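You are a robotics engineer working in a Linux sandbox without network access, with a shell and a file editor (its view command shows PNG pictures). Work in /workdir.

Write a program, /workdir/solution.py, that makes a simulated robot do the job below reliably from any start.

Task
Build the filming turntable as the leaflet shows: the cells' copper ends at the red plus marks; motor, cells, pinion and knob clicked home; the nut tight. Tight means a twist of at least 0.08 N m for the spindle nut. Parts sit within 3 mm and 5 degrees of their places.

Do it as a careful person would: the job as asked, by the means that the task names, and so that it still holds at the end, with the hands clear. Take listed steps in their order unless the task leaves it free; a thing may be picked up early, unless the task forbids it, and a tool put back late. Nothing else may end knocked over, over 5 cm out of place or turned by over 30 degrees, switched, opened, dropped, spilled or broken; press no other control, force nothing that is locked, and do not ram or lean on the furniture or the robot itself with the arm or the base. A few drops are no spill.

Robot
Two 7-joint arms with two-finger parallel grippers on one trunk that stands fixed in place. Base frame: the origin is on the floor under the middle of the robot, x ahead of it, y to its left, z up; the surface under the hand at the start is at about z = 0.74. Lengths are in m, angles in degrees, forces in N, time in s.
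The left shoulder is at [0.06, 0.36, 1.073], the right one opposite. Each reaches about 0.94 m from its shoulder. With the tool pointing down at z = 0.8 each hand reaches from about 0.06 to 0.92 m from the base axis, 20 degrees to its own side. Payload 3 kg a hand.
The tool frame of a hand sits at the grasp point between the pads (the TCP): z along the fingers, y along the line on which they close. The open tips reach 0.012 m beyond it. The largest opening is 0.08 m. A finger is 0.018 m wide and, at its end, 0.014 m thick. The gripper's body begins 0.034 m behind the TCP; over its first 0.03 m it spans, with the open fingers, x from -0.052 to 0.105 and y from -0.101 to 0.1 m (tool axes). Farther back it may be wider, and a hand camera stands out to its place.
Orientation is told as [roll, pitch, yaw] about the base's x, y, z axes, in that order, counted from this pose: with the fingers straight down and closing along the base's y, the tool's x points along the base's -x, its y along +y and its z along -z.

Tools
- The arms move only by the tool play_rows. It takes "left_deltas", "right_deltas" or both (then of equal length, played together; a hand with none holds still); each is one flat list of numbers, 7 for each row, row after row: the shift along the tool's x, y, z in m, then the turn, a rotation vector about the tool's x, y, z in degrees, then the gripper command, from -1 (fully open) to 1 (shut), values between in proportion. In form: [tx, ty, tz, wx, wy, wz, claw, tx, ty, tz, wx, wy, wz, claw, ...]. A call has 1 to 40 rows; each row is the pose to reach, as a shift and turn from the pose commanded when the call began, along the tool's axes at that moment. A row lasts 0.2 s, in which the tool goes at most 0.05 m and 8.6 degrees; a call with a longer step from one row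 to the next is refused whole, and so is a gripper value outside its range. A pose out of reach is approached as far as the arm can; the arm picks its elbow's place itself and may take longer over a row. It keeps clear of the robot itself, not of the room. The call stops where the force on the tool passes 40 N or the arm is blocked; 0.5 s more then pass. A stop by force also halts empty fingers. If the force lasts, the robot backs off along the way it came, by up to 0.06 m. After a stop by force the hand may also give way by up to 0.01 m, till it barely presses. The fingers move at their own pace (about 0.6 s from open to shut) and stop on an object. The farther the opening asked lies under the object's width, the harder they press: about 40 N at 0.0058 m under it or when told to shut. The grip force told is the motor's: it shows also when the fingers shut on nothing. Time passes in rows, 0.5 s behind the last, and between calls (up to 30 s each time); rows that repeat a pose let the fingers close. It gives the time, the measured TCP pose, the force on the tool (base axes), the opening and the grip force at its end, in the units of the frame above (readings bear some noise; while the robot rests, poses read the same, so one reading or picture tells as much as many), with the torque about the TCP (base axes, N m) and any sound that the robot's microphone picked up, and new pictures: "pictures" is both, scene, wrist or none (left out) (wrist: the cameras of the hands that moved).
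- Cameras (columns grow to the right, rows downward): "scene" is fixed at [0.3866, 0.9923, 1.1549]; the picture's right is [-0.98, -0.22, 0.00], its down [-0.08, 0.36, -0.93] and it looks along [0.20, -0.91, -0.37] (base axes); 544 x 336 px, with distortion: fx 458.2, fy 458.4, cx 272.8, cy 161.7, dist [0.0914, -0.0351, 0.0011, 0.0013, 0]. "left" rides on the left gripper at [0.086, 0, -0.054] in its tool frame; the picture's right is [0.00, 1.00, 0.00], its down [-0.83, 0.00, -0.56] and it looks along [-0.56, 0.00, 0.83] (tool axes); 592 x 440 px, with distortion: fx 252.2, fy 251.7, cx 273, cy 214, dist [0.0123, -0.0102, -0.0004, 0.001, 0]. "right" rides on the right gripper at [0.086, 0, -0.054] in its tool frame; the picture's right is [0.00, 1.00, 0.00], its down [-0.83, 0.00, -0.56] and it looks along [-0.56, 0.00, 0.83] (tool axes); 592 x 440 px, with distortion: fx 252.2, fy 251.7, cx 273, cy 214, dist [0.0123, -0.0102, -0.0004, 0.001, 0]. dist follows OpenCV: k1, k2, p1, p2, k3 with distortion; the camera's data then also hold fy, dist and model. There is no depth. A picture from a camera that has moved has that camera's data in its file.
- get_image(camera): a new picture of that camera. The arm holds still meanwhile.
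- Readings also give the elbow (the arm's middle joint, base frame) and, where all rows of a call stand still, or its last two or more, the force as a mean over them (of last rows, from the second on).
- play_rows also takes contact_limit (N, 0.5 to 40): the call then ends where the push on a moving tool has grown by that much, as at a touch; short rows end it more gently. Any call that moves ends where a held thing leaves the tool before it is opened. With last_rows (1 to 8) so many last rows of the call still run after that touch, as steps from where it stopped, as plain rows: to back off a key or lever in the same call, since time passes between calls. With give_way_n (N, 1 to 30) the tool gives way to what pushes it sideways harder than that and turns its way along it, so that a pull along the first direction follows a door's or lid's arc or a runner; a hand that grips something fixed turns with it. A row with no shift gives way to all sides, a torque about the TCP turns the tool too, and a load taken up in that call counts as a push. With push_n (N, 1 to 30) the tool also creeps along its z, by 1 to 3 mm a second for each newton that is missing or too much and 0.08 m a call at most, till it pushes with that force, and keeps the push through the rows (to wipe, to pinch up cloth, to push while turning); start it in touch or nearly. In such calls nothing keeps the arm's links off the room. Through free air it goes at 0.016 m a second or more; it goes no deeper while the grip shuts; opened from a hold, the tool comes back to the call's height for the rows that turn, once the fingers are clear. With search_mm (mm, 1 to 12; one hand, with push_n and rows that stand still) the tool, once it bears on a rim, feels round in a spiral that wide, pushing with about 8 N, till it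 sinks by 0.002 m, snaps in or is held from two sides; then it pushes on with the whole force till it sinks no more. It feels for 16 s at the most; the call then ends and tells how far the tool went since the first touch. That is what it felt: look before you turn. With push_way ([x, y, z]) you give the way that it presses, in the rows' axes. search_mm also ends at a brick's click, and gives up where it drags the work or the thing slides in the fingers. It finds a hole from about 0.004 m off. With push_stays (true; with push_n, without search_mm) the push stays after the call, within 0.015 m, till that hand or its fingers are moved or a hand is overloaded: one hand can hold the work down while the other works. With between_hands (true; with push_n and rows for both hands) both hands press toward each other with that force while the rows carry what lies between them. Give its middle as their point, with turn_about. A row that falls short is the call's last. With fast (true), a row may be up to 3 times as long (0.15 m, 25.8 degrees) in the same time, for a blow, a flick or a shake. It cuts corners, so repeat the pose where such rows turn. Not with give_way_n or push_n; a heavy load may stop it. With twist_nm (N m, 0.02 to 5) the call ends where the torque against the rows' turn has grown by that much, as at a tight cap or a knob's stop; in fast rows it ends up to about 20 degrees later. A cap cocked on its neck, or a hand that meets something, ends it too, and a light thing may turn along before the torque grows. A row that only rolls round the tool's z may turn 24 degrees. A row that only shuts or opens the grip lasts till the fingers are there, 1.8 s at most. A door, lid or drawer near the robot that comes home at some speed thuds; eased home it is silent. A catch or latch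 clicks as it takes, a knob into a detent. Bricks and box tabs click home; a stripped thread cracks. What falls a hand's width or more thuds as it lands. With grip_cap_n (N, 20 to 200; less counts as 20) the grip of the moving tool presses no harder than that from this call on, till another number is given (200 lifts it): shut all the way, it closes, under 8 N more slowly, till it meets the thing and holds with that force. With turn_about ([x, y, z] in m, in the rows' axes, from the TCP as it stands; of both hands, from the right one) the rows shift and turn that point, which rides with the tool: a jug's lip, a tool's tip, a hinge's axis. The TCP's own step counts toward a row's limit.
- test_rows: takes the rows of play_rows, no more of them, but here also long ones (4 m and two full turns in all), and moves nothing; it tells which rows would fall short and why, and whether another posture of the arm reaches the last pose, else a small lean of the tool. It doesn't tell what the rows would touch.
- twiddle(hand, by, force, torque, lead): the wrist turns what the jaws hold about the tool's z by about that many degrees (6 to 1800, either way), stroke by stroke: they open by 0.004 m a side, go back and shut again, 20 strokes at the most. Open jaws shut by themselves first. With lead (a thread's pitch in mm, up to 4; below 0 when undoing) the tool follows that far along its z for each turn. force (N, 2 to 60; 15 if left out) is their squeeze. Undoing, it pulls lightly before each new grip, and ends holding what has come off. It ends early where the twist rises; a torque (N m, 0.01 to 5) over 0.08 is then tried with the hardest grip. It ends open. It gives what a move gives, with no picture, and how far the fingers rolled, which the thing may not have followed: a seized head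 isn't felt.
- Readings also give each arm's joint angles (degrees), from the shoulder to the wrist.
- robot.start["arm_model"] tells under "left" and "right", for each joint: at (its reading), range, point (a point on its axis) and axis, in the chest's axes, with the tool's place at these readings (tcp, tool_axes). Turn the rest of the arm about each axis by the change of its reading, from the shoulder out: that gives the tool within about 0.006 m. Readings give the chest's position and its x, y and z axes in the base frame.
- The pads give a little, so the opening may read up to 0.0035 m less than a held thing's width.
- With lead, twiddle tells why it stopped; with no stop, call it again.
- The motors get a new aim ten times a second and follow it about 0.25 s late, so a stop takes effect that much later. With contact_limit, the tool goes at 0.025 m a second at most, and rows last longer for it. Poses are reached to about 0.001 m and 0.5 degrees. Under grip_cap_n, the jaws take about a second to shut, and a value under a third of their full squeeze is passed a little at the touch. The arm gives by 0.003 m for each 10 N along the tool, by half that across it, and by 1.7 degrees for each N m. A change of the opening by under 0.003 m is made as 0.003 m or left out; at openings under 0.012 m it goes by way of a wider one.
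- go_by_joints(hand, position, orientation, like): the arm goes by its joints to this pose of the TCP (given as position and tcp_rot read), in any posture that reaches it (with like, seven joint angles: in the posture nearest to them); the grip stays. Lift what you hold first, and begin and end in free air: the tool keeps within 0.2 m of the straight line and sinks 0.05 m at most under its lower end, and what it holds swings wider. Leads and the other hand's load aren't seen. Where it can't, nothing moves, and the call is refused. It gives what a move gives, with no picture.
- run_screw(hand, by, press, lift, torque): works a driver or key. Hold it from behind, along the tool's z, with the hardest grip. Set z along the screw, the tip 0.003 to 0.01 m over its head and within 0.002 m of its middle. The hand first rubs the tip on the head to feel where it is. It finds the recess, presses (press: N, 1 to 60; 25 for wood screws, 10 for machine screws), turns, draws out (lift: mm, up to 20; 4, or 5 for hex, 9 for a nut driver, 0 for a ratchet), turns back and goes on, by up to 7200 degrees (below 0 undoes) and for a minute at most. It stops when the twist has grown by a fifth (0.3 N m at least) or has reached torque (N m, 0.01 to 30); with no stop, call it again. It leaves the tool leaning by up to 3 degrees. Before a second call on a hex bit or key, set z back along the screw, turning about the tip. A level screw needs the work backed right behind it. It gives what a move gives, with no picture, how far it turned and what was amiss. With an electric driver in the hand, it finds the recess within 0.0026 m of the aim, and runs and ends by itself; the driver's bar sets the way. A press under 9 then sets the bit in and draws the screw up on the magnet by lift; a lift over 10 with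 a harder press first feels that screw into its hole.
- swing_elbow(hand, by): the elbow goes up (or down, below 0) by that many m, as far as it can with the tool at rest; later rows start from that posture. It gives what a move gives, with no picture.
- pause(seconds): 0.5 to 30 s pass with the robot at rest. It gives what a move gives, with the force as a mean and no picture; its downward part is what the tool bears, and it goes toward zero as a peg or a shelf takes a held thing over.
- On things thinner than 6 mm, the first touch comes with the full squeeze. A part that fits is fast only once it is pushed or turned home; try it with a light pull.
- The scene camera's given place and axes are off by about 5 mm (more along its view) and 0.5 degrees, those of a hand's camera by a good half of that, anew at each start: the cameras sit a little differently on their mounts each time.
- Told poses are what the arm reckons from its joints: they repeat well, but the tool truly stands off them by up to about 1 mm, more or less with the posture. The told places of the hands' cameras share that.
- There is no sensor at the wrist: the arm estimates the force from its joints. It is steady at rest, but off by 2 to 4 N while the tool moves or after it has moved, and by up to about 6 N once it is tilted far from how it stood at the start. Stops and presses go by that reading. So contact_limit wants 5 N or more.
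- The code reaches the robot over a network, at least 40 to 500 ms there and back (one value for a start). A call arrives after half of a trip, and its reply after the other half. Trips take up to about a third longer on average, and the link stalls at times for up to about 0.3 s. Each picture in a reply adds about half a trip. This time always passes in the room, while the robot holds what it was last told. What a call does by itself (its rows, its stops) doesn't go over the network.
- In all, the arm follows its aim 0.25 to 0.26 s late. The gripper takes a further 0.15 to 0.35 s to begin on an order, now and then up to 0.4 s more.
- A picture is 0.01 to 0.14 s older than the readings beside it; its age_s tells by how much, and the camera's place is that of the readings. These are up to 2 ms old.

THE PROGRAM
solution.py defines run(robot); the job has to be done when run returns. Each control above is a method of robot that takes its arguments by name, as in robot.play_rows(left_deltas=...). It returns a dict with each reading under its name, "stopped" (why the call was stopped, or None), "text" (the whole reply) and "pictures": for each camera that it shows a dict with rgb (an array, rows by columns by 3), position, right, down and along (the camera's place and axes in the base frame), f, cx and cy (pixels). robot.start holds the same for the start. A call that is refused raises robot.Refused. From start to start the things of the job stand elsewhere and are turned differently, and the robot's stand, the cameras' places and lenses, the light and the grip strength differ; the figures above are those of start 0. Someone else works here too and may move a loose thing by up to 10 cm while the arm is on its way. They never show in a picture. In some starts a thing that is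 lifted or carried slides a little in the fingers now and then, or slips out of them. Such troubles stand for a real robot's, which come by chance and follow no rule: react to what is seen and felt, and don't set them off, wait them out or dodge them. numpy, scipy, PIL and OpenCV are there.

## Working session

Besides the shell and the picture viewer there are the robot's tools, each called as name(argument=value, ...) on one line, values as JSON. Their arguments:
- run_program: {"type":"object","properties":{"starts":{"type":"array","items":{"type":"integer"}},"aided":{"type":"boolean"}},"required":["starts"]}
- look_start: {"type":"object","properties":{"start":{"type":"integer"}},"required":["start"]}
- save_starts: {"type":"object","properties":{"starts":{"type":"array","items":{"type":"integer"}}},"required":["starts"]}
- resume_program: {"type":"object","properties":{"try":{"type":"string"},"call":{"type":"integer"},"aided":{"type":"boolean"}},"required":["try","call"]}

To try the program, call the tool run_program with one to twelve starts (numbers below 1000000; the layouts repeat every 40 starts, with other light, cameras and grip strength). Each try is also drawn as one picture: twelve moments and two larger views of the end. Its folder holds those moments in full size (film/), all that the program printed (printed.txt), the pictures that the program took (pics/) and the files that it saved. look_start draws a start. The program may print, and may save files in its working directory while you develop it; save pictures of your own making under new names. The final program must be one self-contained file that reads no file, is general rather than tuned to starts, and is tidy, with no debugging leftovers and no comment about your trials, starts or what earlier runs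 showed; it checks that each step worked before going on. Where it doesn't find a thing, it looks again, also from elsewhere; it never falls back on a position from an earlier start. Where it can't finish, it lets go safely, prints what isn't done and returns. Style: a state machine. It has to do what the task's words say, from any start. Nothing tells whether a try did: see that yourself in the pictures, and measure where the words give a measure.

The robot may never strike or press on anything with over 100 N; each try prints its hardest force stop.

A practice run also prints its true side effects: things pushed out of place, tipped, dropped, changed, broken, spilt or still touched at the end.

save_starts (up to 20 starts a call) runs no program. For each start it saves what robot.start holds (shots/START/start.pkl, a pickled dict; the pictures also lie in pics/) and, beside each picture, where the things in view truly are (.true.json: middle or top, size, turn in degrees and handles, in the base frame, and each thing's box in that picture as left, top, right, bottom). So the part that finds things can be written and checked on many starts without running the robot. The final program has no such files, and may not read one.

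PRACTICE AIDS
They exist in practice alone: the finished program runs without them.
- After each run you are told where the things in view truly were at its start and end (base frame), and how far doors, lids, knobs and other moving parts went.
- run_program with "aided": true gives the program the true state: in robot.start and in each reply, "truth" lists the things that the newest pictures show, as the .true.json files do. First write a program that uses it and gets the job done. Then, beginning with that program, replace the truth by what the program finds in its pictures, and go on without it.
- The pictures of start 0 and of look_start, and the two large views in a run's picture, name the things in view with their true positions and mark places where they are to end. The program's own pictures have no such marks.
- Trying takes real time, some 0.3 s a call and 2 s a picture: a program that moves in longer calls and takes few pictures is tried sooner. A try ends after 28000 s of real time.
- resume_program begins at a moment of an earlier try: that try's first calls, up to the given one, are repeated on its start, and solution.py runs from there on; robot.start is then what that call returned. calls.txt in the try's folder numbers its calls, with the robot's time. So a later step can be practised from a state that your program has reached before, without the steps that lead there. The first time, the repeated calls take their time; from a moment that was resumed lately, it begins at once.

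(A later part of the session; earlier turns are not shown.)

```bash
cd /workdir && cat src/45_scene.py src/35_find.py
```

```text
# ---------------------------------------------------------------------------------------------
# What is known of the bench
# ---------------------------------------------------------------------------------------------

@dataclass(eq=False)
class Part:
    kind: Kind
    pose: np.ndarray
    troubles: int = 0
    shifts: int = 0             # how often it has been set down elsewhere
    looks: tuple = ()           # the tool's poses from which it has been looked at


@dataclass(eq=False)
class Seat:
    kind: Kind
    pose: np.ndarray            # in the housing's frame
    taken: bool = False
    clicks: int = 0             # less pops, heard while its part was put in
    tight: bool = False         # its part has been felt to be screwed tight
    forced: int = 0             # how often its part has been given the last push or turn


class Scene:
    """The board, the housing with what has been built into it, and the loose parts."""

    def __init__(self, board, housing, shoulders):
        self.board, self.housing, self.assembly, self.loose = board, housing, HOUSING, []
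        self.seats = [Seat(kind, pose) for kind in LEAFLET_ORDER for pose in kind.seats]
        self.vain = {kind: [] for kind in LEAFLET_ORDER}        # places that proved not to hold it
        on_board = carry(inverse(board), np.dstack([PLAN, PLAN[..., 0] * 0]))
        reach = np.min([np.linalg.norm(PLAN - shoulder[:2], axis=2) for shoulder in shoulders], axis=0)
        self.bench = ((reach < 920) & (PLAN[..., 0] > 300)
                      & (on_board[..., 0] < 270) & (np.abs(on_board[..., 1]) < BENCH_HALF - 60))

    def free_seats(self, kind):
        return [seat for seat in self.seats if seat.kind is kind and not seat.taken]

    def next_kind(self):
        return next((seat.kind for seat in self.seats if not seat.taken), None)

    def build(self, part, seat):
        self.loose.remove(part)
        seat.taken = True
        self.assembly = Shape(self.assembly.solids + seat.kind.shape.at(seat.pose), HOUSING.spacing, HOUSING.patch)

    def in_housing(self, place):
        return np.linalg.norm((place - self.housing[:3, 3])[:2]) < 130

    def doubt(self, kind, places):
        """How often each place has proved not to hold the kind."""
        return sum((np.linalg.norm(places[..., :2] - vain[:2], axis=-1) < 15 for vain in self.vain[kind]), 0)

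    def least_doubt(self, kind):
        return min((self.doubt(kind, part.pose[:3, 3]) for part in self.loose if part.kind is kind), default=np.inf)

    def rename(self, part, kind):
        """The part has proved to be of this kind. True if the one that was taken for that may be the other."""
        others = [other for other in self.loose if other.kind is kind]
        for other in others:
            other.kind = part.kind
        part.kind = kind
        return any(not self.doubt(other.kind, other.pose[:3, 3]) for other in others)

    def refresh_around(self, part, views):
        for other in self.loose:
            if other is not part and np.linalg.norm((other.pose - part.pose)[:3, 3]) < 70:
                seen = spot_part(other.kind, views, other.pose[:3, 3])
                if seen.quality > 0.2 and np.linalg.norm((seen.pose - part.pose)[:3, 3]) > 12:
                    other.pose = seen.pose

    def follow_housing(self, views):
        """Takes over the housing's pose from close views. False if they don't show it near where it was."""
        known = level_frame(*self.housing[:2, 3], BOARD_Z, heading(self.housing[:3, 0]))
        for step in (1, 3):
            turns = [known @ level_frame(0, 0, 0, 1.2 * step * k) for k in range(-2, 3)]
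            rough = match(self.assembly, views, turns, lattice(step, 5 * step, 5 * step, 0))[0].pose
            change = fit(self.assembly, views, lambda v, _: nudged(rough, v), (2, 2, 0.7, 0.2, 0.2, 1))
            if rate(self.assembly, views, nudged(rough, change)).quality > 0.22:
                self.housing = nudged(rough, change)
                return True
        return False

    def find_housing(self, views):
        """The same from far views, wherever it has gone."""
        if not self.follow_housing(best_views(views, self.housing[:3, 3], 3, 80)):
            housing = spot_housing(views)
            if housing is None:
                return False
            self.housing = housing
        return True

    def fixtures(self):
        return SLAB.at(self.board) + HOLDERS.at(self.board)

    def solids(self, without=None):
        parts = [part for part in self.loose if part is not without]
        return (self.fixtures() + self.assembly.at(self.housing)
                + [solid for part in parts for solid in part.kind.shape.at(part.pose)])

    def cover(self, centre, without=None):
        """What might hide a thing at this place."""
        return Shape([solid for solid in self.solids(without)
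                      if np.linalg.norm(solid.pose[:3, 3] - centre) < np.linalg.norm(solid.half) + 60])

    def terrain(self, without=None):
        return Terrain(self.solids(without) + LEAFLET.at(self.board) + WALLS.at(self.board))

    def blobs(self, kind, views, count):
        """The places where the kind's paint stands out most, apart from things that are known."""
        family = NEUTRALS if kind.paint in NEUTRALS else (kind.paint,)
        fixed = self.fixtures() + self.assembly.at(self.housing) + LEAFLET.at(self.board)
        known = Shape([solid for solid in fixed if solid.paint in (*family, 'many')]
                      + [solid for part in self.loose for solid in part.kind.shape.at(part.pose)])
        plan = from_above(views, lambda view: view.paint(kind.paint).clip(0) * view.beside(known, np.eye(4)),
                          BOARD_Z + 8)
        radius = kind.shape.solids[0].radius
        plan = disc_mean(plan, radius) - disc_mean(plan, 2 * radius + 6)
        plan *= self.bench * 0.5 ** self.doubt(kind, PLAN)
        least = max(0.06, 0.3 * plan.max())
        return [np.array([x, y, BOARD_Z + 6]) for x, y in peaks(plan, count, kind.shape.radius + radius, least)]

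    def sight(self, kind, views, place):
        """The sighting of a part at a blob. In the housing it may lie higher up along the line of sight."""
        views = best_views(views, place, 2)
        rises = (0, 20, 40) if self.in_housing(place) else (0,)
        sight = views[0].eye - place
        return max((spot_part(kind, views, place + sight * rise / sight[2]) for rise in rises),
                   key=lambda sighting: sighting.evidence)

    def search_housing(self, kind, views):
        """The best sighting of a grey or black part in or on the housing, where it makes no blob."""
        terrain, spots = self.terrain(), carry(self.housing, lattice(3, 126, 90, 0))
        spots[:, 2] = terrain.widened[(*terrain.cells(spots).T, 3)] + np.ptp(kind.shape.cloud[:, 2]) / 2
        spots = np.vstack([spots, carry(self.housing @ kind.seats[0], lattice(1.5, 3, 3, 9))])
        middle, found = self.housing[:3, 3] + Z * 25, []
        for axis in directions(30, 90 if kind.reversible else 180):
            scores = sum(view.agreement(kind.shape, axis_frame(middle, axis), spots - middle)[0] for view in views)
            scores = (scores - np.median(scores)) * 0.7 ** self.doubt(kind, spots)
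            found.append((scores.max(), spots[scores.argmax()]))
        centre = max(found, key=lambda pair: pair[0])[1]
        return find_pose(kind, views, centre, self.cover(centre))

    def take_stock(self, views):
        """Finds the loose parts anew: one kind after another, and the look-alikes together."""
        self.loose = []
        plain = sorted(set(LEAFLET_ORDER) - set(LOOK_ALIKES), key=lambda kind: -kind.shape.radius)
        for group in [[kind] for kind in plain] + [LOOK_ALIKES]:
            wanted = [kind for kind in group for _ in self.free_seats(kind)]
            kind = self.next_kind() if self.next_kind() in group else group[0]
            places = self.blobs(kind, views, len(wanted)) if wanted else []
            seen = [{kind: self.sight(kind, views, place) for kind in set(wanted)} for place in places]
            kinds = max(itertools.permutations(wanted, len(seen)),
                        key=lambda kinds: sum(sightings[kind].quality - 0.1 * self.doubt(kind, place)
                                              for sightings, kind, place in zip(seen, kinds, places)))
            self.loose += [Part(kind, sightings[kind].pose) for sightings, kind in zip(seen, kinds)]


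class Terrain:
    """The height of all things as seen from above, widened by each of the margins."""

    CORNER, SIZE = PLAN[0, 0].astype(int), (PLAN[-1, -1] - PLAN[0, 0]).astype(int)
    MARGINS = (1, 2, 4, 8, 14)
    CROWDING = np.array([np.inf, 7.0, 2.0, 1.0, 0.3, 0.0])

    def __init__(self, solids):
        heights = np.full(self.SIZE, TABLE_Z, np.float32)
        for solid in solids:
            middle, reach = solid.pose[:2, 3], (np.abs(solid.pose[:3, :3]) @ solid.half)[:2] + 1
            (x0, y0), (x1, y1) = self.cells(middle - reach), self.cells(middle + reach)
            ground = np.mgrid[x0:x1, y0:y1].reshape(2, -1).T + self.CORNER - middle
            eye, inward = np.array([*middle, 1e6]), inverse(solid.pose)
            rays = np.column_stack([ground / 1e6, np.full(len(ground), -1.0)]) @ inward[:3, :3].T
            tops = 1e6 - solid.hit(carry(inward, eye), rays).reshape(x1 - x0, y1 - y0)
            heights[x0:x1, y0:y1] = np.maximum(heights[x0:x1, y0:y1], tops)
        self.heights, widened = heights, []
        for more in np.diff(self.MARGINS, prepend=0):
            heights = cv2.dilate(heights, cv2.getStructuringElement(cv2.MORPH_ELLIPSE, (2 * more + 1,) * 2))
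            widened.append(heights)
        self.widened = np.dstack(widened)

    def cells(self, points):
        return np.clip(points[..., :2] - self.CORNER + 0.5, 0, self.SIZE - 1).astype(int)

    def gaps(self, poses, cloud):
        """For each pose and margin, how far the cloud stays above everything."""
        points = cloud @ poses[:, :3, :3].transpose(0, 2, 1) + poses[:, None, :3, 3]
        cells = self.cells(points)
        return (points[..., 2:] - self.widened[cells[..., 0], cells[..., 1]]).min(axis=1)

    def crowding(self, poses, cloud):
        """A cost for each pose: infinite where the cloud would touch, 0 where it has ample room."""
        return self.CROWDING[np.sum(self.gaps(poses, cloud) > 0.7, axis=1)]

    def free_spots(self, radius):
        """Places on the board that have nothing within the radius."""
        flat = np.uint8(np.abs(self.heights - BOARD_Z) < 0.5)
        room = cv2.distanceTransform(flat, cv2.DIST_L2, 5)[::20, ::20]
        return np.argwhere(room > radius) * 20 + self.CORNER


# ---------------------------------------------------------------------------------------------
# Finding things in pictures
# ---------------------------------------------------------------------------------------------

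CELL_SIZE = 2.0
PLAN = np.stack(np.meshgrid(np.arange(240, 1020, CELL_SIZE), np.arange(-700, 720, CELL_SIZE),
                            indexing='ij'), axis=-1)


def balance_white(views):
    """Sets the white of the views' lens so that board and table have their known colours."""
    for _ in range(3):
        colours = np.vstack([view.colours()[view.clear > 0][::7] for view in views])
        known = np.array([PAINTS[name][0] for name in ('board', 'table')])
        casts = [np.median(colours[np.linalg.norm(colours[:, :2] - paint[:2], axis=1) < 0.2] - paint, axis=0)
                 for paint in known]
        red, blue, light = np.nan_to_num(np.mean(casts, axis=0))
        views[0].lens.white = views[0].lens.white * np.exp(np.array([red, 0, blue]) + light)
    for view in views:
        view.renew()


def from_above(views, layer, z):
    """The mean of a layer of the views on a level plane."""
    points = np.dstack([PLAN, np.full(PLAN.shape[:2], z)])
    total, weight = 0.0, 1e-9
    for view in views:
        pixels = view.pixels(points)
        share = sample(view.clear, pixels) * unit(view.eye - points)[..., 2] ** 4
        total, weight = total + share * sample(np.float32(layer(view)), pixels), weight + share
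    return np.float32(total / weight)


def disc_mean(plan, radius):
    offsets = np.arange(-int(radius / CELL_SIZE), int(radius / CELL_SIZE) + 1) * CELL_SIZE
    disc = (np.hypot(*np.meshgrid(offsets, offsets)) <= radius).astype(np.float32)
    return cv2.filter2D(plan, -1, disc / disc.sum())


def peaks(plan, count, apart, least):
    """The places of the highest peaks of a plan."""
    plan = plan.copy()
    for _ in range(count):
        cell = np.unravel_index(plan.argmax(), plan.shape)
        if plan[cell] < least:
            return
        yield PLAN[cell]
        plan[np.linalg.norm(PLAN - PLAN[cell], axis=2) < apart] = -np.inf


@dataclass
class Sighting:
    """How well a shape at a pose agrees with pictures: in all, and as a share of the most possible."""
    evidence: float
    quality: float
    pose: np.ndarray

    @property
    def merit(self):
        return self.evidence * max(self.quality, 0.01)


def match(shape, views, poses, shifts, cover=None):
    """For each pose, the best of its shifts; the best of these first."""
    found = []
    for pose in poses:
        evidence, most = map(sum, zip(*(view.agreement(shape, pose, shifts, cover) for view in views)))
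        best = evidence.argmax()
        found.append(Sighting(evidence[best], evidence[best] / max(most, 1), shifted(pose, shifts[best])))
    return sorted(found, key=lambda sighting: -sighting.evidence)


def best_views(views, point, count, radius=20.0):
    """Those of the views that show the surroundings of a point, the nearest and steepest first."""
    around = point + lattice(radius / 1.4, radius / 1.4, radius / 1.4, 0)
    worth = [view.clear[view.index(view.pixels(around))].mean() ** 3
             * unit(view.eye - point)[2] / np.linalg.norm(view.eye - point) for view in views]
    return [views[k] for k in np.argsort(worth)[::-1][:count] if worth[k] > 0.15 * max(worth)]


def spot_housing(views):
    """The housing's pose to within a few millimetres, or None."""
    white = from_above(views, lambda view: np.minimum(view.paint('grey'), view.colours()[..., 2] + 1),
                       BOARD_Z + 25)
    found = []
    for x, y in peaks(2 * disc_mean(white, 88) - 1.8 * disc_mean(white, 120), 3, 100, 0.2):
        near = best_views(views, np.array([x, y, BOARD_Z]), 1, 80)
        middle = match(RIM, near, [frame((x, y, BOARD_Z))], lattice(2, 24, 24, 8))[0].pose
        found += match(HOUSING, near, [middle @ level_frame(0, 0, 0, yaw) for yaw in range(0, 360, 3)],
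                       lattice(1.5, 1.5, 1.5, 0))[:1]
    best = max(found, key=lambda sighting: sighting.evidence, default=None)
    return best.pose if best and best.quality > 0.15 else None


def calibrate(views, housing):
    """Finds how the views' camera sits on its mount; gives the housing's pose as it then shows."""
    lens = views[0].lens
    equations, offsets = [np.diag([0, 0, 1, 0.1, 0.1, 0.1])], [np.zeros(6)]
    housing = shifted(housing, Z * (BOARD_Z - housing[2, 3]))
    for view in views:
        seen = match(RIM, [view], [housing], lattice(2, 18, 18, 12))[0].pose
        equations.append(np.hstack([np.eye(3), -view.pose[:3, :3]]))
        offsets.append(seen[:3, 3] - housing[:3, 3])
    rough = np.linalg.lstsq(np.vstack(equations), np.concatenate(offsets), rcond=None)[0]
    housing, lens.error = shifted(housing, rough[:3] * (1, 1, 0)), lens.error + np.r_[rough[3:], 0, 0, 0]
    for view in views:
        view.renew()
    housing = match(HOUSING, views, [housing @ level_frame(0, 0, 0, yaw) for yaw in range(-4, 5)],
                    lattice(1, 0, 0, 0))[0].pose

    def placed(values):
        return housing @ level_frame(*values[6:10])

    def apparent(values, view):
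        wobble = values[10 + 3 * views.index(view):][:3]
        camera = shifted(nudged(view.told, lens.error + values[:6]), wobble)
        return view.pose @ inverse(camera) @ placed(values)

    values = fit(HOUSING, views, apparent, [5, 5, 5, 0.5, 0.5, 0.5, 9, 9, 0.5, 3] + [0.3] * 3 * len(views),
                 reaches=(4, 3, 2, 2, 1.5, 1.5))
    lens.error = lens.error + values[:6]
    for view in views:
        view.renew()
    return placed(values)


def spot_board(views, housing):
    """The board's pose. Its cradles and forks tell which end is which."""
    blue = from_above(views, lambda view: view.paint('board'), BOARD_Z)
    solid = cv2.morphologyEx((blue > 0).astype(np.uint8), cv2.MORPH_OPEN, np.ones((7, 7)))
    near = np.linalg.norm(PLAN - housing[:2, 3], axis=2) < 650
    (x, y), (length, width), yaw = cv2.minAreaRect(PLAN[(solid > 0) & near].astype(np.float32))
    yaw += 90 * (length > width)
    rough = match(HOLDERS, views, [level_frame(x, y, BOARD_Z, yaw + extra) for extra in (-1, 0, 1, 179, 180, 181)],
                  lattice(2, 16, 16, 0))[0].pose
    values = fit(HOLDERS, views, lambda v, view: rough @ level_frame(v[0], v[1], 0, v[2]), [5, 5, 2])
    return rough @ level_frame(values[0], values[1], 0, values[2])


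def directions(apart, most=180):
    """Directions about so many degrees apart, up to an angle from z."""
    for tilt in np.arange(0, most + 0.01, apart):
        count = max(1, round(360 * np.sin(np.radians(tilt)) / apart))
        for yaw in np.arange(count) * 360 / count:
            yield turn(Z * yaw) @ turn(Y * tilt) @ Z


def rate(shape, views, pose, cover=None):
    return match(shape, views, [pose], np.zeros((1, 3)), cover)[0]


def polish(shape, views, pose, doubt=(3, 3, 3, 10, 10), cover=None):
    """The pose of a round thing, fitted to its edges."""
    return nudged(pose, np.r_[fit(shape, views, lambda v, _: nudged(pose, np.r_[v, 0]), doubt, cover=cover), 0])


def surroundings(centre):
    """The shifts from a roughly known place at which a part is looked for."""
    return lattice(2, 14, 14, 10) + Z * max(TABLE_Z + 13 - centre[2], 0)


def spot_part(kind, views, centre):
    """The best sighting of a part near a roughly known place, taking it to rest level."""
    axes = [turn(Z * yaw) @ X for yaw in range(0, 180 if kind.reversible else 360, 15)] if kind.lies else [Z]
    pose = match(kind.shape, views, [axis_frame(centre, axis) for axis in axes], surroundings(centre))[0].pose
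    return match(kind.shape, views, [pose], lattice(0.7, 2, 2, 2))[0]


def find_pose(kind, views, centre, cover):
    """The best sighting of a part near a roughly known place, however it lies."""
    shape = kind.shape
    apart = min(22.5, 300 / shape.radius)
    most = 4 * apart if shape.flat else 90 if kind.reversible else 180

    def scan(apart, shifts):
        return match(shape, views, [axis_frame(centre, axis) for axis in directions(apart, most)], shifts, cover)

    starts = spot_part(kind, views, centre), scan(min(2 * most / 3, 45), surroundings(centre))[0]
    centre = max(starts, key=lambda sighting: sighting.evidence).pose[:3, 3]
    rough = scan(apart, lattice(2, 6, 6, 6))
    found = []
    for pose in (sighting.pose for sighting in rough[:5]):
        for lean, step in ((apart / 2, 1), (apart / 4, 0.5)):
            leans = [pose @ frame(0, swing(Z, axis)) for axis in directions(lean, lean)]
            pose = match(shape, views, leans, lattice(step, 2 * step, 2 * step, 2 * step), cover)[0].pose
        found.append(rate(shape, views, polish(shape, views, pose, cover=cover), cover))
    best = max(found, key=lambda sighting: sighting.evidence)
    centre, axis = best.pose[:3, 3], best.pose[:3, 2]
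    if kind.reversible and axis[2] < 0:
        axis = -axis

    # Parts mostly rest level, so a slant has to show clearly.
    level = axis_frame(centre, axis * (1, 1, 0) if kind.lies else Z)
    level = match(shape, views, [level], lattice(0.5, 1.5, 1.5, 1.5), cover)[0].pose
    level = polish(shape, views, level, (3, 3, 3, 10 if kind.lies else 0.01, 0.01), cover)
    flat = rate(shape, views, level, cover)
    if flat.evidence > 0.88 * best.evidence and angle_between(level[:3, 2], axis) < 16:
        best, axis = flat, level[:3, 2] if kind.lies else Z
    return Sighting(best.evidence, best.quality, axis_frame(best.pose[:3, 3], axis))


def follow(shape, views, pose, cover, reach, height, tilt):
    """The sighting of a thing that is within the reach of the pose; height and tilt are as doubtful as given."""
    shifts = lattice(reach / 5, reach, reach, height)
    scores = sum(view.agreement(shape, pose, shifts, cover)[0] for view in views)
    rough = shifted(pose, shifts[np.argmax(scores * (1 - 0.03 * np.linalg.norm(shifts, axis=1)))])

    def place(values, _=None):
        return frame(rough[:3, 3] + values[:3], turn(values[3:]) @ rough[:3, :3])

    return rate(shape, views, place(fit(shape, views, place, (1.5, 1.5, height, tilt, tilt, 3), cover=cover)), cover)


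def slid(held, x, z, pitch):
    """A part's pose in the tool's frame, changed in the ways that the pads allow."""
    return frame(held[:3, 3] + (x, 0, z), turn(Y * pitch) @ held[:3, :3])


def squared(seen, meant):
    """The pose in the tool's frame that a part takes as the pads shut on it."""
    x, _, z = seen[:3, 3] - meant[:3, 3]
    return slid(meant, x, z, turn_vector(swing(meant[:3, 2], seen[:3, 2]))[1])


def follow_held(shape, views, held):
    """The pose of a part in the tool's frame: as it was, unless the views show that it has slid."""
    def quality(pose):
        return np.mean([rate(shape, [view], view.tool @ pose).quality for view in views])

    shifts, found = lattice(0.5, 0, 0, 9), []
    shows_pitch = shape.radius > 14
    for pitch in range(-20, 21, 4) if shows_pitch else (0,):
        scores = sum(view.agreement(shape, view.tool @ slid(held, 0, 0, pitch), shifts @ view.tool[:3, :3].T)[0]
                     for view in views)
        scores = scores * (1 - 0.02 * np.linalg.norm(shifts, axis=1) - 0.01 * abs(pitch))
        found.append((scores.max(), *shifts[scores.argmax(), ::2], pitch))
    rough, doubt = np.array(max(found)[1:]), (0.05, 1, 2 if shows_pitch else 0.05)
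    _, z, pitch = rough + fit(shape, views, lambda v, view: view.tool @ slid(held, *rough + v), doubt)
    moved = slid(held, 0, z, pitch * (abs(pitch) > 3 + 60 / shape.radius))
    return moved if quality(moved) > max(quality(held) + 0.09, 0.12) else held
```

```bash
cd /workdir && cat src/50_plan.py src/40_arm.py
```

```text
# ---------------------------------------------------------------------------------------------
# Planning
# ---------------------------------------------------------------------------------------------

PICK_GAP, RELEASE_GAP, PINCH_GAP = 4.0, 2.5, 1.25       # between a pad and the part
SPINS = np.array([level_frame(0, 0, 0, yaw) for yaw in range(0, 360, 10)])


@dataclass
class Hold:
    """A way to hold a part: the tool's pose in the part's frame, and the width between the pads."""
    pose: np.ndarray
    width: float
    cost: float = 0.0


@dataclass
class Goals:
    """Poses that would do for a part, what each costs, and the seat that each stands for."""
    poses: np.ndarray
    costs: np.ndarray
    seats: list
    gap: float = RELEASE_GAP
    slant: float = 52
    roll: float = 20


@dataclass
class Move:
    cost: float
    arm: Arm
    hold: Hold
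    grasp: np.ndarray           # the tool's pose at the pick
    place: np.ndarray           # the part's pose at the end, in the housing's frame
    seat: Seat                  # None where the part is only set down
    gap: float = PICK_GAP


@lru_cache(maxsize=None)
def holds(kind, makeshift=False):
    """The holds square across a part, and on request those that only serve to shift it."""
    grips = [(level, 0, 0, kind.floor, kind.width, 0.2 * rank) for rank, level in enumerate(kind.levels)]
    for (level, skew), sign in itertools.product(kind.makeshift * makeshift, (-1, 1) if kind.lies else (1,)):
        width = round(np.ptp(kind.shape.cloud @ turn(X * skew)[:, 1]))
        grips += [(sign * level, sign * skew, side, -99, width, 1.5 + abs(side) / 4)
                  for side in ((0, -5, 5) if skew or not kind.lies else (0,))]
    found = []
    for (level, skew, side, floor, width, cost), pitch in itertools.product(grips, range(-180, 180, 5)):
        cos, sin = np.cos(np.radians(pitch)), abs(np.sin(np.radians(pitch)))
        if skew and (sin < 0.7 or pitch % 10):
            continue
        deepest = (level - floor - 9 * sin) / cos if cos > 0.6 else 7
        rotation = turn(X * skew) @ hand_rotation(0, pitch)
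        for beyond in sorted({min(option, deepest) for option in (7, 5.5, 4, 2)}):
            pose = frame(Z * level + rotation @ (side, 0, beyond - FINGER_TIP), rotation)
            x, y, z = carry(inverse(pose), kind.shape.cloud).T
            widest = 2 * np.abs(y[(np.abs(x) < 9) & (z < FINGER_TIP - 0.1)]).max(initial=0)
            if beyond >= 3.5 * sin * sin and (skew or abs(widest - width) < 2):
                found.append(Hold(pose, width, cost + 0.3 * (7 - beyond)))
    return found


def pinches(part):
    """Holds by the top of a part as it lies. They are less sure than the others, but need less room."""
    for yaw, pitch, roll in itertools.product(range(0, 360, 10), (0, -20, 20), (0, -15, 15)):
        rotation = part.pose[:3, :3].T @ hand_rotation(heading(part.pose[:3, 2]) + yaw, pitch) @ turn(X * roll)
        x, y, z = (part.kind.shape.cloud @ rotation).T
        for side in (0, -3, 3, -6, 6, -9, 9, -15, 15, -20, 20):
            gripped, passed = np.abs(x - side) < 7, np.abs(x - side) < 10.5
            for depth in (4, 6, 8, 10) if gripped.any() else ():
                tip = z[gripped].min() + depth
                inner, outer = gripped & (z < tip), passed & (z < tip + 2)
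                low, high = y[inner].min(), y[inner].max()
                askew = abs(x[inner & (y < low + 0.5)].mean() - x[inner & (y > high - 0.5)].mean())
                if high - low > max(np.ptp(y[outer]) - 0.8, 2.5 * askew, 3.5):
                    yield Hold(frame(rotation @ (side, (low + high) / 2, tip - FINGER_TIP), rotation),
                               round(high - low), 8 + abs(side) / 5 + 12 / depth + 20 / (high - low))


def efforts(arm, hold, goals):
    """What each goal costs with this hold, apart from crowding."""
    tools = goals.poses @ hold.pose
    lean = angle_between(tools[:, :3, 2], -Z)
    roll = np.abs(90 - angle_between(tools[:, :3, 1], Z))
    fits = (lean <= goals.slant) & (roll <= goals.roll)
    costs = np.full(len(tools), np.inf)
    if fits.any():
        costs[fits] = (goals.costs + lean / 15 + roll / 8)[fits] + arm.effort(tools[fits])
    return costs


def best_goal(arm, hold, goals, terrain, bound=np.inf):
    """The cost and the index of the best goal for this hold, or (inf, None)."""
    costs, cloud = efforts(arm, hold, goals), hand_cloud(hold.width, hold.width + 2 * goals.gap)
    best, order = (np.inf, None), np.argsort(costs)
    for first in range(0, len(order), 8):
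        batch = order[first:first + 8]
        batch = batch[costs[batch] < min(bound, best[0])]
        if not len(batch):
            break
        totals = costs[batch] + terrain.crowding(goals.poses[batch] @ hold.pose, cloud)
        if totals.min() < best[0]:
            best = totals.min(), batch[totals.argmin()]
    return best


def pick_goals(pose):
    return Goals(pose @ SPINS, np.zeros(len(SPINS)), [None] * len(SPINS), gap=PICK_GAP)


def seat_goals(kind, scene):
    """The part in any of its free seats, best with the camera looking in over the housing."""
    flips = [np.eye(4)] + [frame(0, turn(Y * 180))] * (kind.lies and kind.reversible)
    seats, poses = zip(*((seat, scene.housing @ seat.pose @ flip @ spin)
                         for seat in scene.free_seats(kind) for flip in flips for spin in SPINS))
    poses = np.array(poses)
    inward = (scene.housing - poses)[:, :3, 3] * (1, 1, 0)
    facing = np.sum(np.cross(poses[:, :3, 1], Z) * inward, axis=1)
    return Goals(poses, (1 - np.clip(facing / 50, -1, 1)) * 0.6, seats, slant=kind.slant, roll=6)


def resting_pose(kind, spot, yaw, tilt):
    attitude = level_frame(0, 0, 0, yaw) @ frame(0, turn(Y * tilt))
    return shifted(attitude, (*spot, BOARD_Z - carry(attitude, kind.shape.cloud)[:, 2].min()))


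def clears_board(kind, hold):
    tools = resting_pose(kind, (0, 0), 0, 90 * kind.lies) @ SPINS @ hold.pose
    cloud = hand_cloud(hold.width, hold.width + 2 * PICK_GAP)
    return (cloud @ tools[:, 2, :3].T + tools[:, 2, 3]).min(axis=0).max() > BOARD_Z + 0.8


def rest_goals(part, seats, terrain, arms):
    """The part set down on the board; the costs include those of taking it on to a seat."""
    kind, onward = part.kind, []
    for arm in arms:
        best = np.inf, None
        for hold in holds(kind):
            cost = hold.cost + best_goal(arm, hold, seats, terrain, best[0] - hold.cost)[0]
            if cost < best[0] and clears_board(kind, hold):
                best = cost, hold
        onward += [(arm, *best)] if best[1] else []

    def later(pose):
        return min((cost + best_goal(arm, hold, pick_goals(pose), terrain)[0] for arm, cost, hold in onward),
                   default=np.inf)

    spots = terrain.free_spots(kind.shape.radius + 12)
    farthest = np.max([np.linalg.norm(spots - arm.shoulder[:2], axis=1) for arm in arms], axis=0)
    bother = 3 * ramp(farthest, 660, 860) + np.linalg.norm(spots - part.pose[:2, 3], axis=1) / 300
    chosen = []
    for k in np.argsort(bother):
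        if len(chosen) < 12 and all(np.linalg.norm(spots[k] - spots[other]) > 45 for other in chosen):
            chosen.append(k)

    # A part that is let go at a slant falls level. One that should stand may, failing that, lie or be upside down.
    if kind.lies:
        tilts = {tilt: abs(tilt - 90) / 8 for tilt in range(60, 121, 10)}
    else:
        tilts = {**{tilt: tilt / 8 for tilt in range(0, 41, 10)}, 75: 14, 90: 12, 95: 15, 110: 27, 180: 40}
    tilts.update({-tilt: cost for tilt, cost in tilts.items()})
    poses, costs = [], []
    for k in chosen:
        standing = 0 if kind.lies else later(resting_pose(kind, spots[k], 0, 0))
        for yaw in range(0, 360, 20):
            lying = {side: later(resting_pose(kind, spots[k], yaw, 90 * side)) if kind.lies else 0
                     for side in (-1, 1)}
            poses += [resting_pose(kind, spots[k], yaw, tilt) for tilt in tilts]
            costs += [bother[k] / 3 + cost + standing + lying[1 if tilt > 0 else -1] for tilt, cost in tilts.items()]
    return Goals(np.reshape(poses, (-1, 4, 4)), np.array(costs), [None] * len(poses),
                 slant=62 if part.pose[2, 2] < -0.7 else Goals.slant)


def plan_move(scene, arms, candidates, picks, goals, terrain, bound):
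    """The easiest way for one of the arms to take a part from one of the picks to one of the goals, or None."""
    least_goal, best = goals.costs.min(initial=np.inf), None
    options = [(hold.cost + 0.5 * arm.parked + efforts(arm, hold, picks).min(), arm, hold)
               for hold in candidates for arm in arms]
    for least, arm, hold in sorted(options, key=lambda option: option[0]):
        if least + least_goal >= bound:
            break
        cost = hold.cost + 0.5 * arm.parked
        pick_cost, pick = best_goal(arm, hold, picks, terrain, bound - cost - least_goal)
        if pick is not None:
            goal_cost, goal = best_goal(arm, hold, goals, terrain, bound - cost - pick_cost)
            if cost + pick_cost + goal_cost < bound:
                bound = cost + pick_cost + goal_cost
                best = Move(bound, arm, hold, picks.poses[pick] @ hold.pose,
                            inverse(scene.housing) @ goals.poses[goal], goals.seats[goal], picks.gap)
    return best


def plan_part(part, scene, arms, patience):
    """Takes the part to its seat, or first to a better place if that saves more than the patience."""
    terrain, picks, seats = scene.terrain(part), pick_goals(part.pose), seat_goals(part.kind, scene)
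    best = plan_move(scene, arms, holds(part.kind), picks, seats, terrain, 40)
    if best and best.cost < 5 + patience:
        return best
    rests = rest_goals(part, seats, terrain, arms)
    bound = best.cost - patience if best else 80
    best = plan_move(scene, arms, holds(part.kind, True), picks, rests, terrain, bound) or best
    if best and best.cost < 16 + patience:
        return best
    as_it_lies = Goals(part.pose[None], np.zeros(1), [None], gap=PINCH_GAP)
    bound = best.cost - patience if best else 80
    return plan_move(scene, arms, pinches(part), as_it_lies, rests, terrain, bound) or best


def plan_set_down(part, held, move, scene, arms):
    """The move, changed so that it ends on the board; failing that, where it began."""
    terrain, hold = scene.terrain(part), Hold(inverse(held), move.hold.width)
    rests = rest_goals(part, seat_goals(part.kind, scene), terrain, arms)
    best = best_goal(move.arm, hold, rests, terrain)[1]
    place = move.grasp @ held if best is None else rests.poses[best]
    return Move(0, move.arm, hold, move.grasp, inverse(scene.housing) @ place, None)


def viewpoints(arm, target, distance, terrain, cover, used):
    """Two poses from which the arm's camera sees the target from different sides, and their cost."""
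    outward = heading(target - arm.shoulder)
    options = list(itertools.product((0, 40, 90), (0, 15, 30), range(0, 360, 20)))
    poses = np.array([looking_pose(target, distance + farther,
                                   turn(turn(Z * outward) @ Y * -lean) @ hand_rotation(outward + yaw))
                      for farther, lean, yaw in options])
    eyes = poses[:, :3, :3] @ CAMERA_PLACE + poses[:, :3, 3]
    around = target + lattice(8, 8, 8, 0) + Z * 4
    costs = arm.effort(poses) + np.array(options) @ (1 / 40, 1 / 15, 0)
    costs += np.where(terrain.gaps(poses, hand_cloud(FULL_OPENING, FULL_OPENING))[:, -1] > 15, 0, np.inf)
    costs += 4 * ramp(angle_between(eyes - target, Z), 45, 70)
    costs += [5 * cover.hides(eye, around).mean() if cost < np.inf else 0 for eye, cost in zip(eyes, costs)]
    costs += sum(2 * ramp(np.linalg.norm(eyes - carry(pose, CAMERA_PLACE), axis=1), 50, 20) for pose in used)
    sights = unit(eyes - target)
    turning = angle_between(poses[:, :3, 0], arm.aim[:3, 0]) / 150
    pairs = (costs + turning)[:, None] + costs + 6 * ramp(sights @ sights.T, 0.76, 0.95) - sights @ sights.T
    first, second = np.unravel_index(pairs.argmin(), pairs.shape)
    return pairs.min(), poses[first], poses[second]


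# ---------------------------------------------------------------------------------------------
# The arms
# ---------------------------------------------------------------------------------------------

FINGERS_DOWN = np.diag([-1.0, 1.0, -1.0])
FULL_OPENING = 80.0
CAMERA_PLACE = np.array([86.0, 0, -54])
CAMERA_ALONG = np.array([-0.5625, 0, 0.8268])
WRIST_BACK, WRIST_ASIDE = 207.0, 88.0
STRIDE = 40.0               # the length of a row on long ways
TOUCH, GIVE_WAY = 6, 2      # N
CLEAR_HEIGHT = 930.0
PARKED = (400, 360, 1100), (0, -39, 0, 150, 0, 68, 0)       # the tool's place, and the joint angles
READY = (580, 360, 1030), (0, -2, 0, 127, 0, 55, 0)


def hand_rotation(yaw, pitch=0.0):
    """Fingers down; the camera looks toward the yaw, and a positive pitch raises it."""
    return turn(Z * yaw) @ turn(Y * pitch) @ FINGERS_DOWN


def looking_pose(target, distance, rotation):
    return frame(target - rotation @ (CAMERA_ALONG * distance + CAMERA_PLACE), rotation)


class Mishap(Exception):
    """A move through free air did not get there."""


class Arm:
    """One arm with its hand and camera. It keeps track of the pose that was last commanded."""

    def __init__(self, robot, side):
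        self.robot, self.side = robot, side
        self.sign = 1 if side == 'left' else -1
        model = robot.start['arm_model'][side]
        self.shoulder = 1000 * (np.array(robot.start['chest position']) + model['point'][0])
        self.wall = np.inf          # how far out to its side it may meet a wall
        self.lens = Lens()
        self.read(robot.start)
        self.aim, self.aim_readings = self.tool, 1
        self.asked_opening = min(self.opening, FULL_OPENING)
        self.parked, self.failures = False, []
        self.clicks = 0             # heard as parts go home, less the pops of those that come out again

    def read(self, reply):
        angles = reply[self.side + '_tcp_rot']
        rotation = Rotation.from_euler('xyz', angles, degrees=True).as_matrix() @ FINGERS_DOWN
        self.tool = frame(1000 * np.array(reply[self.side + '_position']), rotation)
        self.opening = 1000 * reply[self.side + '_gripper_width']
        self.shut = self.opening < 1.5
        self.elbow = 1000 * np.array(reply[self.side + '_elbow'])
        self.text, self.stopped = reply['text'], reply['stopped']

    def call(self, name, **arguments):
        reply = getattr(self.robot, name)(**arguments)
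        self.read(reply)
        self.parked = False
        self.listen(reply)
        return reply

    def listen(self, reply):
        heard = ' '.join(line for line in reply['text'].splitlines() if line.startswith('heard'))
        self.clicks += heard.count('snap') + heard.count('click') - heard.count('pop')

    def forget_aim(self):
        self.aim, self.aim_readings = self.tool, 0

    def twist(self, poses):
        """The wrist's turn from the middle of its travel, and the yaw of that middle."""
        x, z = poses[..., :3, 0], poses[..., :3, 2]
        level = x + (z - Z) * x[..., 2:] / (1 - z[..., 2:])
        middle = heading(poses[..., :3, 3] - self.shoulder) - 45 * self.sign
        return wrap(heading(-level) - middle), middle

    def effort(self, poses):
        """A cost for each pose: it grows toward the arm's limits, and near poses that went wrong."""
        wrists = poses[:, :3, 3] - WRIST_BACK * poses[:, :3, 2]
        span = wrists - self.shoulder
        along = np.sum(span * poses[:, :3, 2], axis=1)
        stretch = np.hypot(np.sqrt(np.sum(span * span, axis=1) - along ** 2) - WRIST_ASIDE, along)
        strain = np.max([(stretch - 560) / 148, (420 - stretch) / 130,
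                         (self.sign * wrists[:, 1] - self.wall + 200) / 90,
                         (np.abs(self.twist(poses)[0]) - 70) / 80], axis=0).clip(0)
        costs = np.where(strain < 1, 4 * strain ** 3, np.inf)
        for failed in self.failures:
            apart = np.linalg.norm((poses - failed)[:, :3] * (1, 1, 1, 0.01), axis=(1, 2))
            costs += 4 * ramp(apart, 0.9, 0.2)
        return costs

    def path(self, poses, step, turn_step=8.0):
        """Poses, a row apart, from the aim through the given ones. Each of these lasts two rows."""
        def split(pose):
            return np.r_[pose[:3, 3], turn_vector(swing(-Z, pose[:3, 2])), sum(self.twist(pose))]

        last = split(self.aim)
        for pose in poses:
            change = split(pose) - last
            count = max(np.linalg.norm(change[:3]) / step, (np.linalg.norm(change[3:6]) + abs(change[6])) / turn_step)
            for share in np.linspace(0, 1, int(np.ceil(count)) + 1)[1:]:
                state = last + share * change
                yield frame(state[:3], turn(state[3:6]) @ hand_rotation(state[6]))
            last = last + change
            yield pose

    def play(self, poses, **options):
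        """One call of rows. False if it was stopped or fell short."""
        back, rows = inverse(self.aim), []
        for pose in poses:
            relative = back @ pose
            rows += [*relative[:3, 3] / 1000, *turn_vector(relative[:3, :3]),
                     1 - 2 * self.asked_opening / FULL_OPENING]
        self.call('play_rows', **{self.side + '_deltas': [float(v) for v in rows]}, **options)
        if self.stopped or 'out of reach' in self.text or 'push_n' in options:
            self.forget_aim()
            return not self.stopped and 'out of reach' not in self.text
        self.aim = poses[-1]
        self.steady_aim()
        return True

    def steady_aim(self):
        """Brings the aim toward the mean of the poses read at it."""
        error = self.tool[:3, 3] - self.aim[:3, 3]
        self.aim_readings = self.aim_readings + 1 if np.linalg.norm(error) < 2 else 1
        share = 1 / min(self.aim_readings, 8)
        off = turn(share * turn_vector(self.tool[:3, :3] @ self.aim[:3, :3].T))
        self.aim = frame(self.aim[:3, 3] + share * error, off @ self.aim[:3, :3])

    def raise_elbow(self):
        """The elbow sags sideways as the hand turns; it is brought back before it can meet the room."""
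        across = unit(np.cross(Z, self.tool[:3, 3] - WRIST_BACK * self.tool[:3, 2] - self.shoulder))
        if not -100 < self.sign * (self.elbow - self.shoulder) @ across < 40:
            self.call('swing_elbow', hand=self.side, by=0.12)
            self.forget_aim()

    def move(self, *poses, opening=None, step=STRIDE):
        """Goes through the poses in straight lines, in free air."""
        if opening is not None:
            self.asked_opening = float(np.clip(opening, 0, FULL_OPENING))
        rows = list(self.path(poses, step))
        for batch in np.array_split(rows, np.ceil(len(rows) / 16)):
            done, why = self.play(batch), self.stopped or 'out of reach'
            done = done or not self.stopped and np.linalg.norm((self.tool - batch[-1])[:3] * (60, 60, 60, 1)) < 8
            if step == STRIDE:
                self.raise_elbow()
            if not done:
                self.failures += [] if 'held thing' in why else [poses[-1]]
                raise Mishap(f'the {self.side} hand did not get there: {why}')

    def feel(self, pose, step):
        """Goes slowly toward the pose, and stops at a touch."""
        rows = list(self.path([pose], step))
        for batch in np.array_split(rows, np.ceil(len(rows) / 40)):
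            if not self.play(batch, contact_limit=TOUCH):
                break

    def travel(self, pose, terrain, load=np.empty((0, 3)), opening=None):
        """Goes up as far as the hand and its load need to clear everything, across, and down."""
        cloud = np.vstack([hand_cloud(0, FULL_OPENING)[::2], load])
        lift = np.clip(20 - terrain.gaps(np.array([self.aim, *self.path([pose], 12)]), cloud)[:, -1].min(), 0, 200)
        corners = [shifted(self.aim, Z * lift), shifted(pose, Z * lift)] if lift else []
        self.move(*corners, pose, opening=opening)

    def come_over(self, pose, terrain, cloud, step=STRIDE):
        """From nearby, goes level till it is above the pose, higher up if something is in the way, and down."""
        above = shifted(pose, Z * max(self.aim[2, 3] - pose[2, 3], 0))
        gaps = terrain.gaps(np.array([self.aim, *self.path([above], 4)]), cloud)[:, 2]
        lift = np.clip(5 - gaps.min(), 0, 100) if np.linalg.norm((above - self.aim)[:2, 3]) > 8 else 0
        corners = [shifted(self.aim, Z * lift)] if lift else []
        self.move(*corners, shifted(above, Z * lift), pose, step=step)

    def set_opening(self, opening):
        self.asked_opening = float(np.clip(opening, 0, FULL_OPENING))
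        if not self.play([self.aim] * 4):
            self.play([self.aim] * 4)

    def lift(self, rise, step=15.0):
        """Draws straight up, as far as that goes."""
        top = shifted(self.aim, Z * rise)
        if rise > 0 and not self.play(list(self.path([top], step))) and self.stopped:
            self.play(list(self.path([top], step)))

    def press(self, force, poses=None, **options):
        """Pushes straight down, through the poses if any are given."""
        self.play(poses or [self.aim] * 8, push_n=force, push_way=[float(v) for v in -self.aim[2, :3]], **options)

    def bear_down(self, force):
        """Pushes straight down and gives way sideways, so that nothing is wedged or shoved."""
        self.press(force, give_way_n=GIVE_WAY)

    def twiddle(self, by, lead, torque):
        """Turns the thing between the fingers, and gives the angle by which they rolled."""
        reply = self.call('twiddle', hand=self.side, by=float(by), lead=lead, torque=torque)
        self.asked_opening = 0 if self.opening < NUT.solids[0].radius * 2 + 2 else self.opening
        self.forget_aim()
        return reply.get('fingers rolled', 0)

    def take_posture(self, place, angles):
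        """Goes by the joints, which also puts the elbow right; failing that, in a straight line."""
        self.lift(CLEAR_HEIGHT - self.aim[2, 3], STRIDE)
        place = np.multiply(place, (1, self.sign, 1))
        try:
            self.call('go_by_joints', hand=self.side, position=(place / 1000).tolist(), orientation=[0, 0, 0],
                      like=list(angles))
            self.forget_aim()
        except self.robot.Refused:
            self.move(frame(place, hand_rotation(0)))
        if self.stopped:
            raise Mishap(f'the {self.side} arm did not get there: {self.stopped}')

    def park(self):
        if not self.parked:
            self.take_posture(*PARKED)
            self.parked = True

    def look(self):
        reply = self.robot.get_image(camera=self.side)
        self.listen(reply)
        return View(reply['pictures'][self.side], self.lens, self.tool, self.opening)
```

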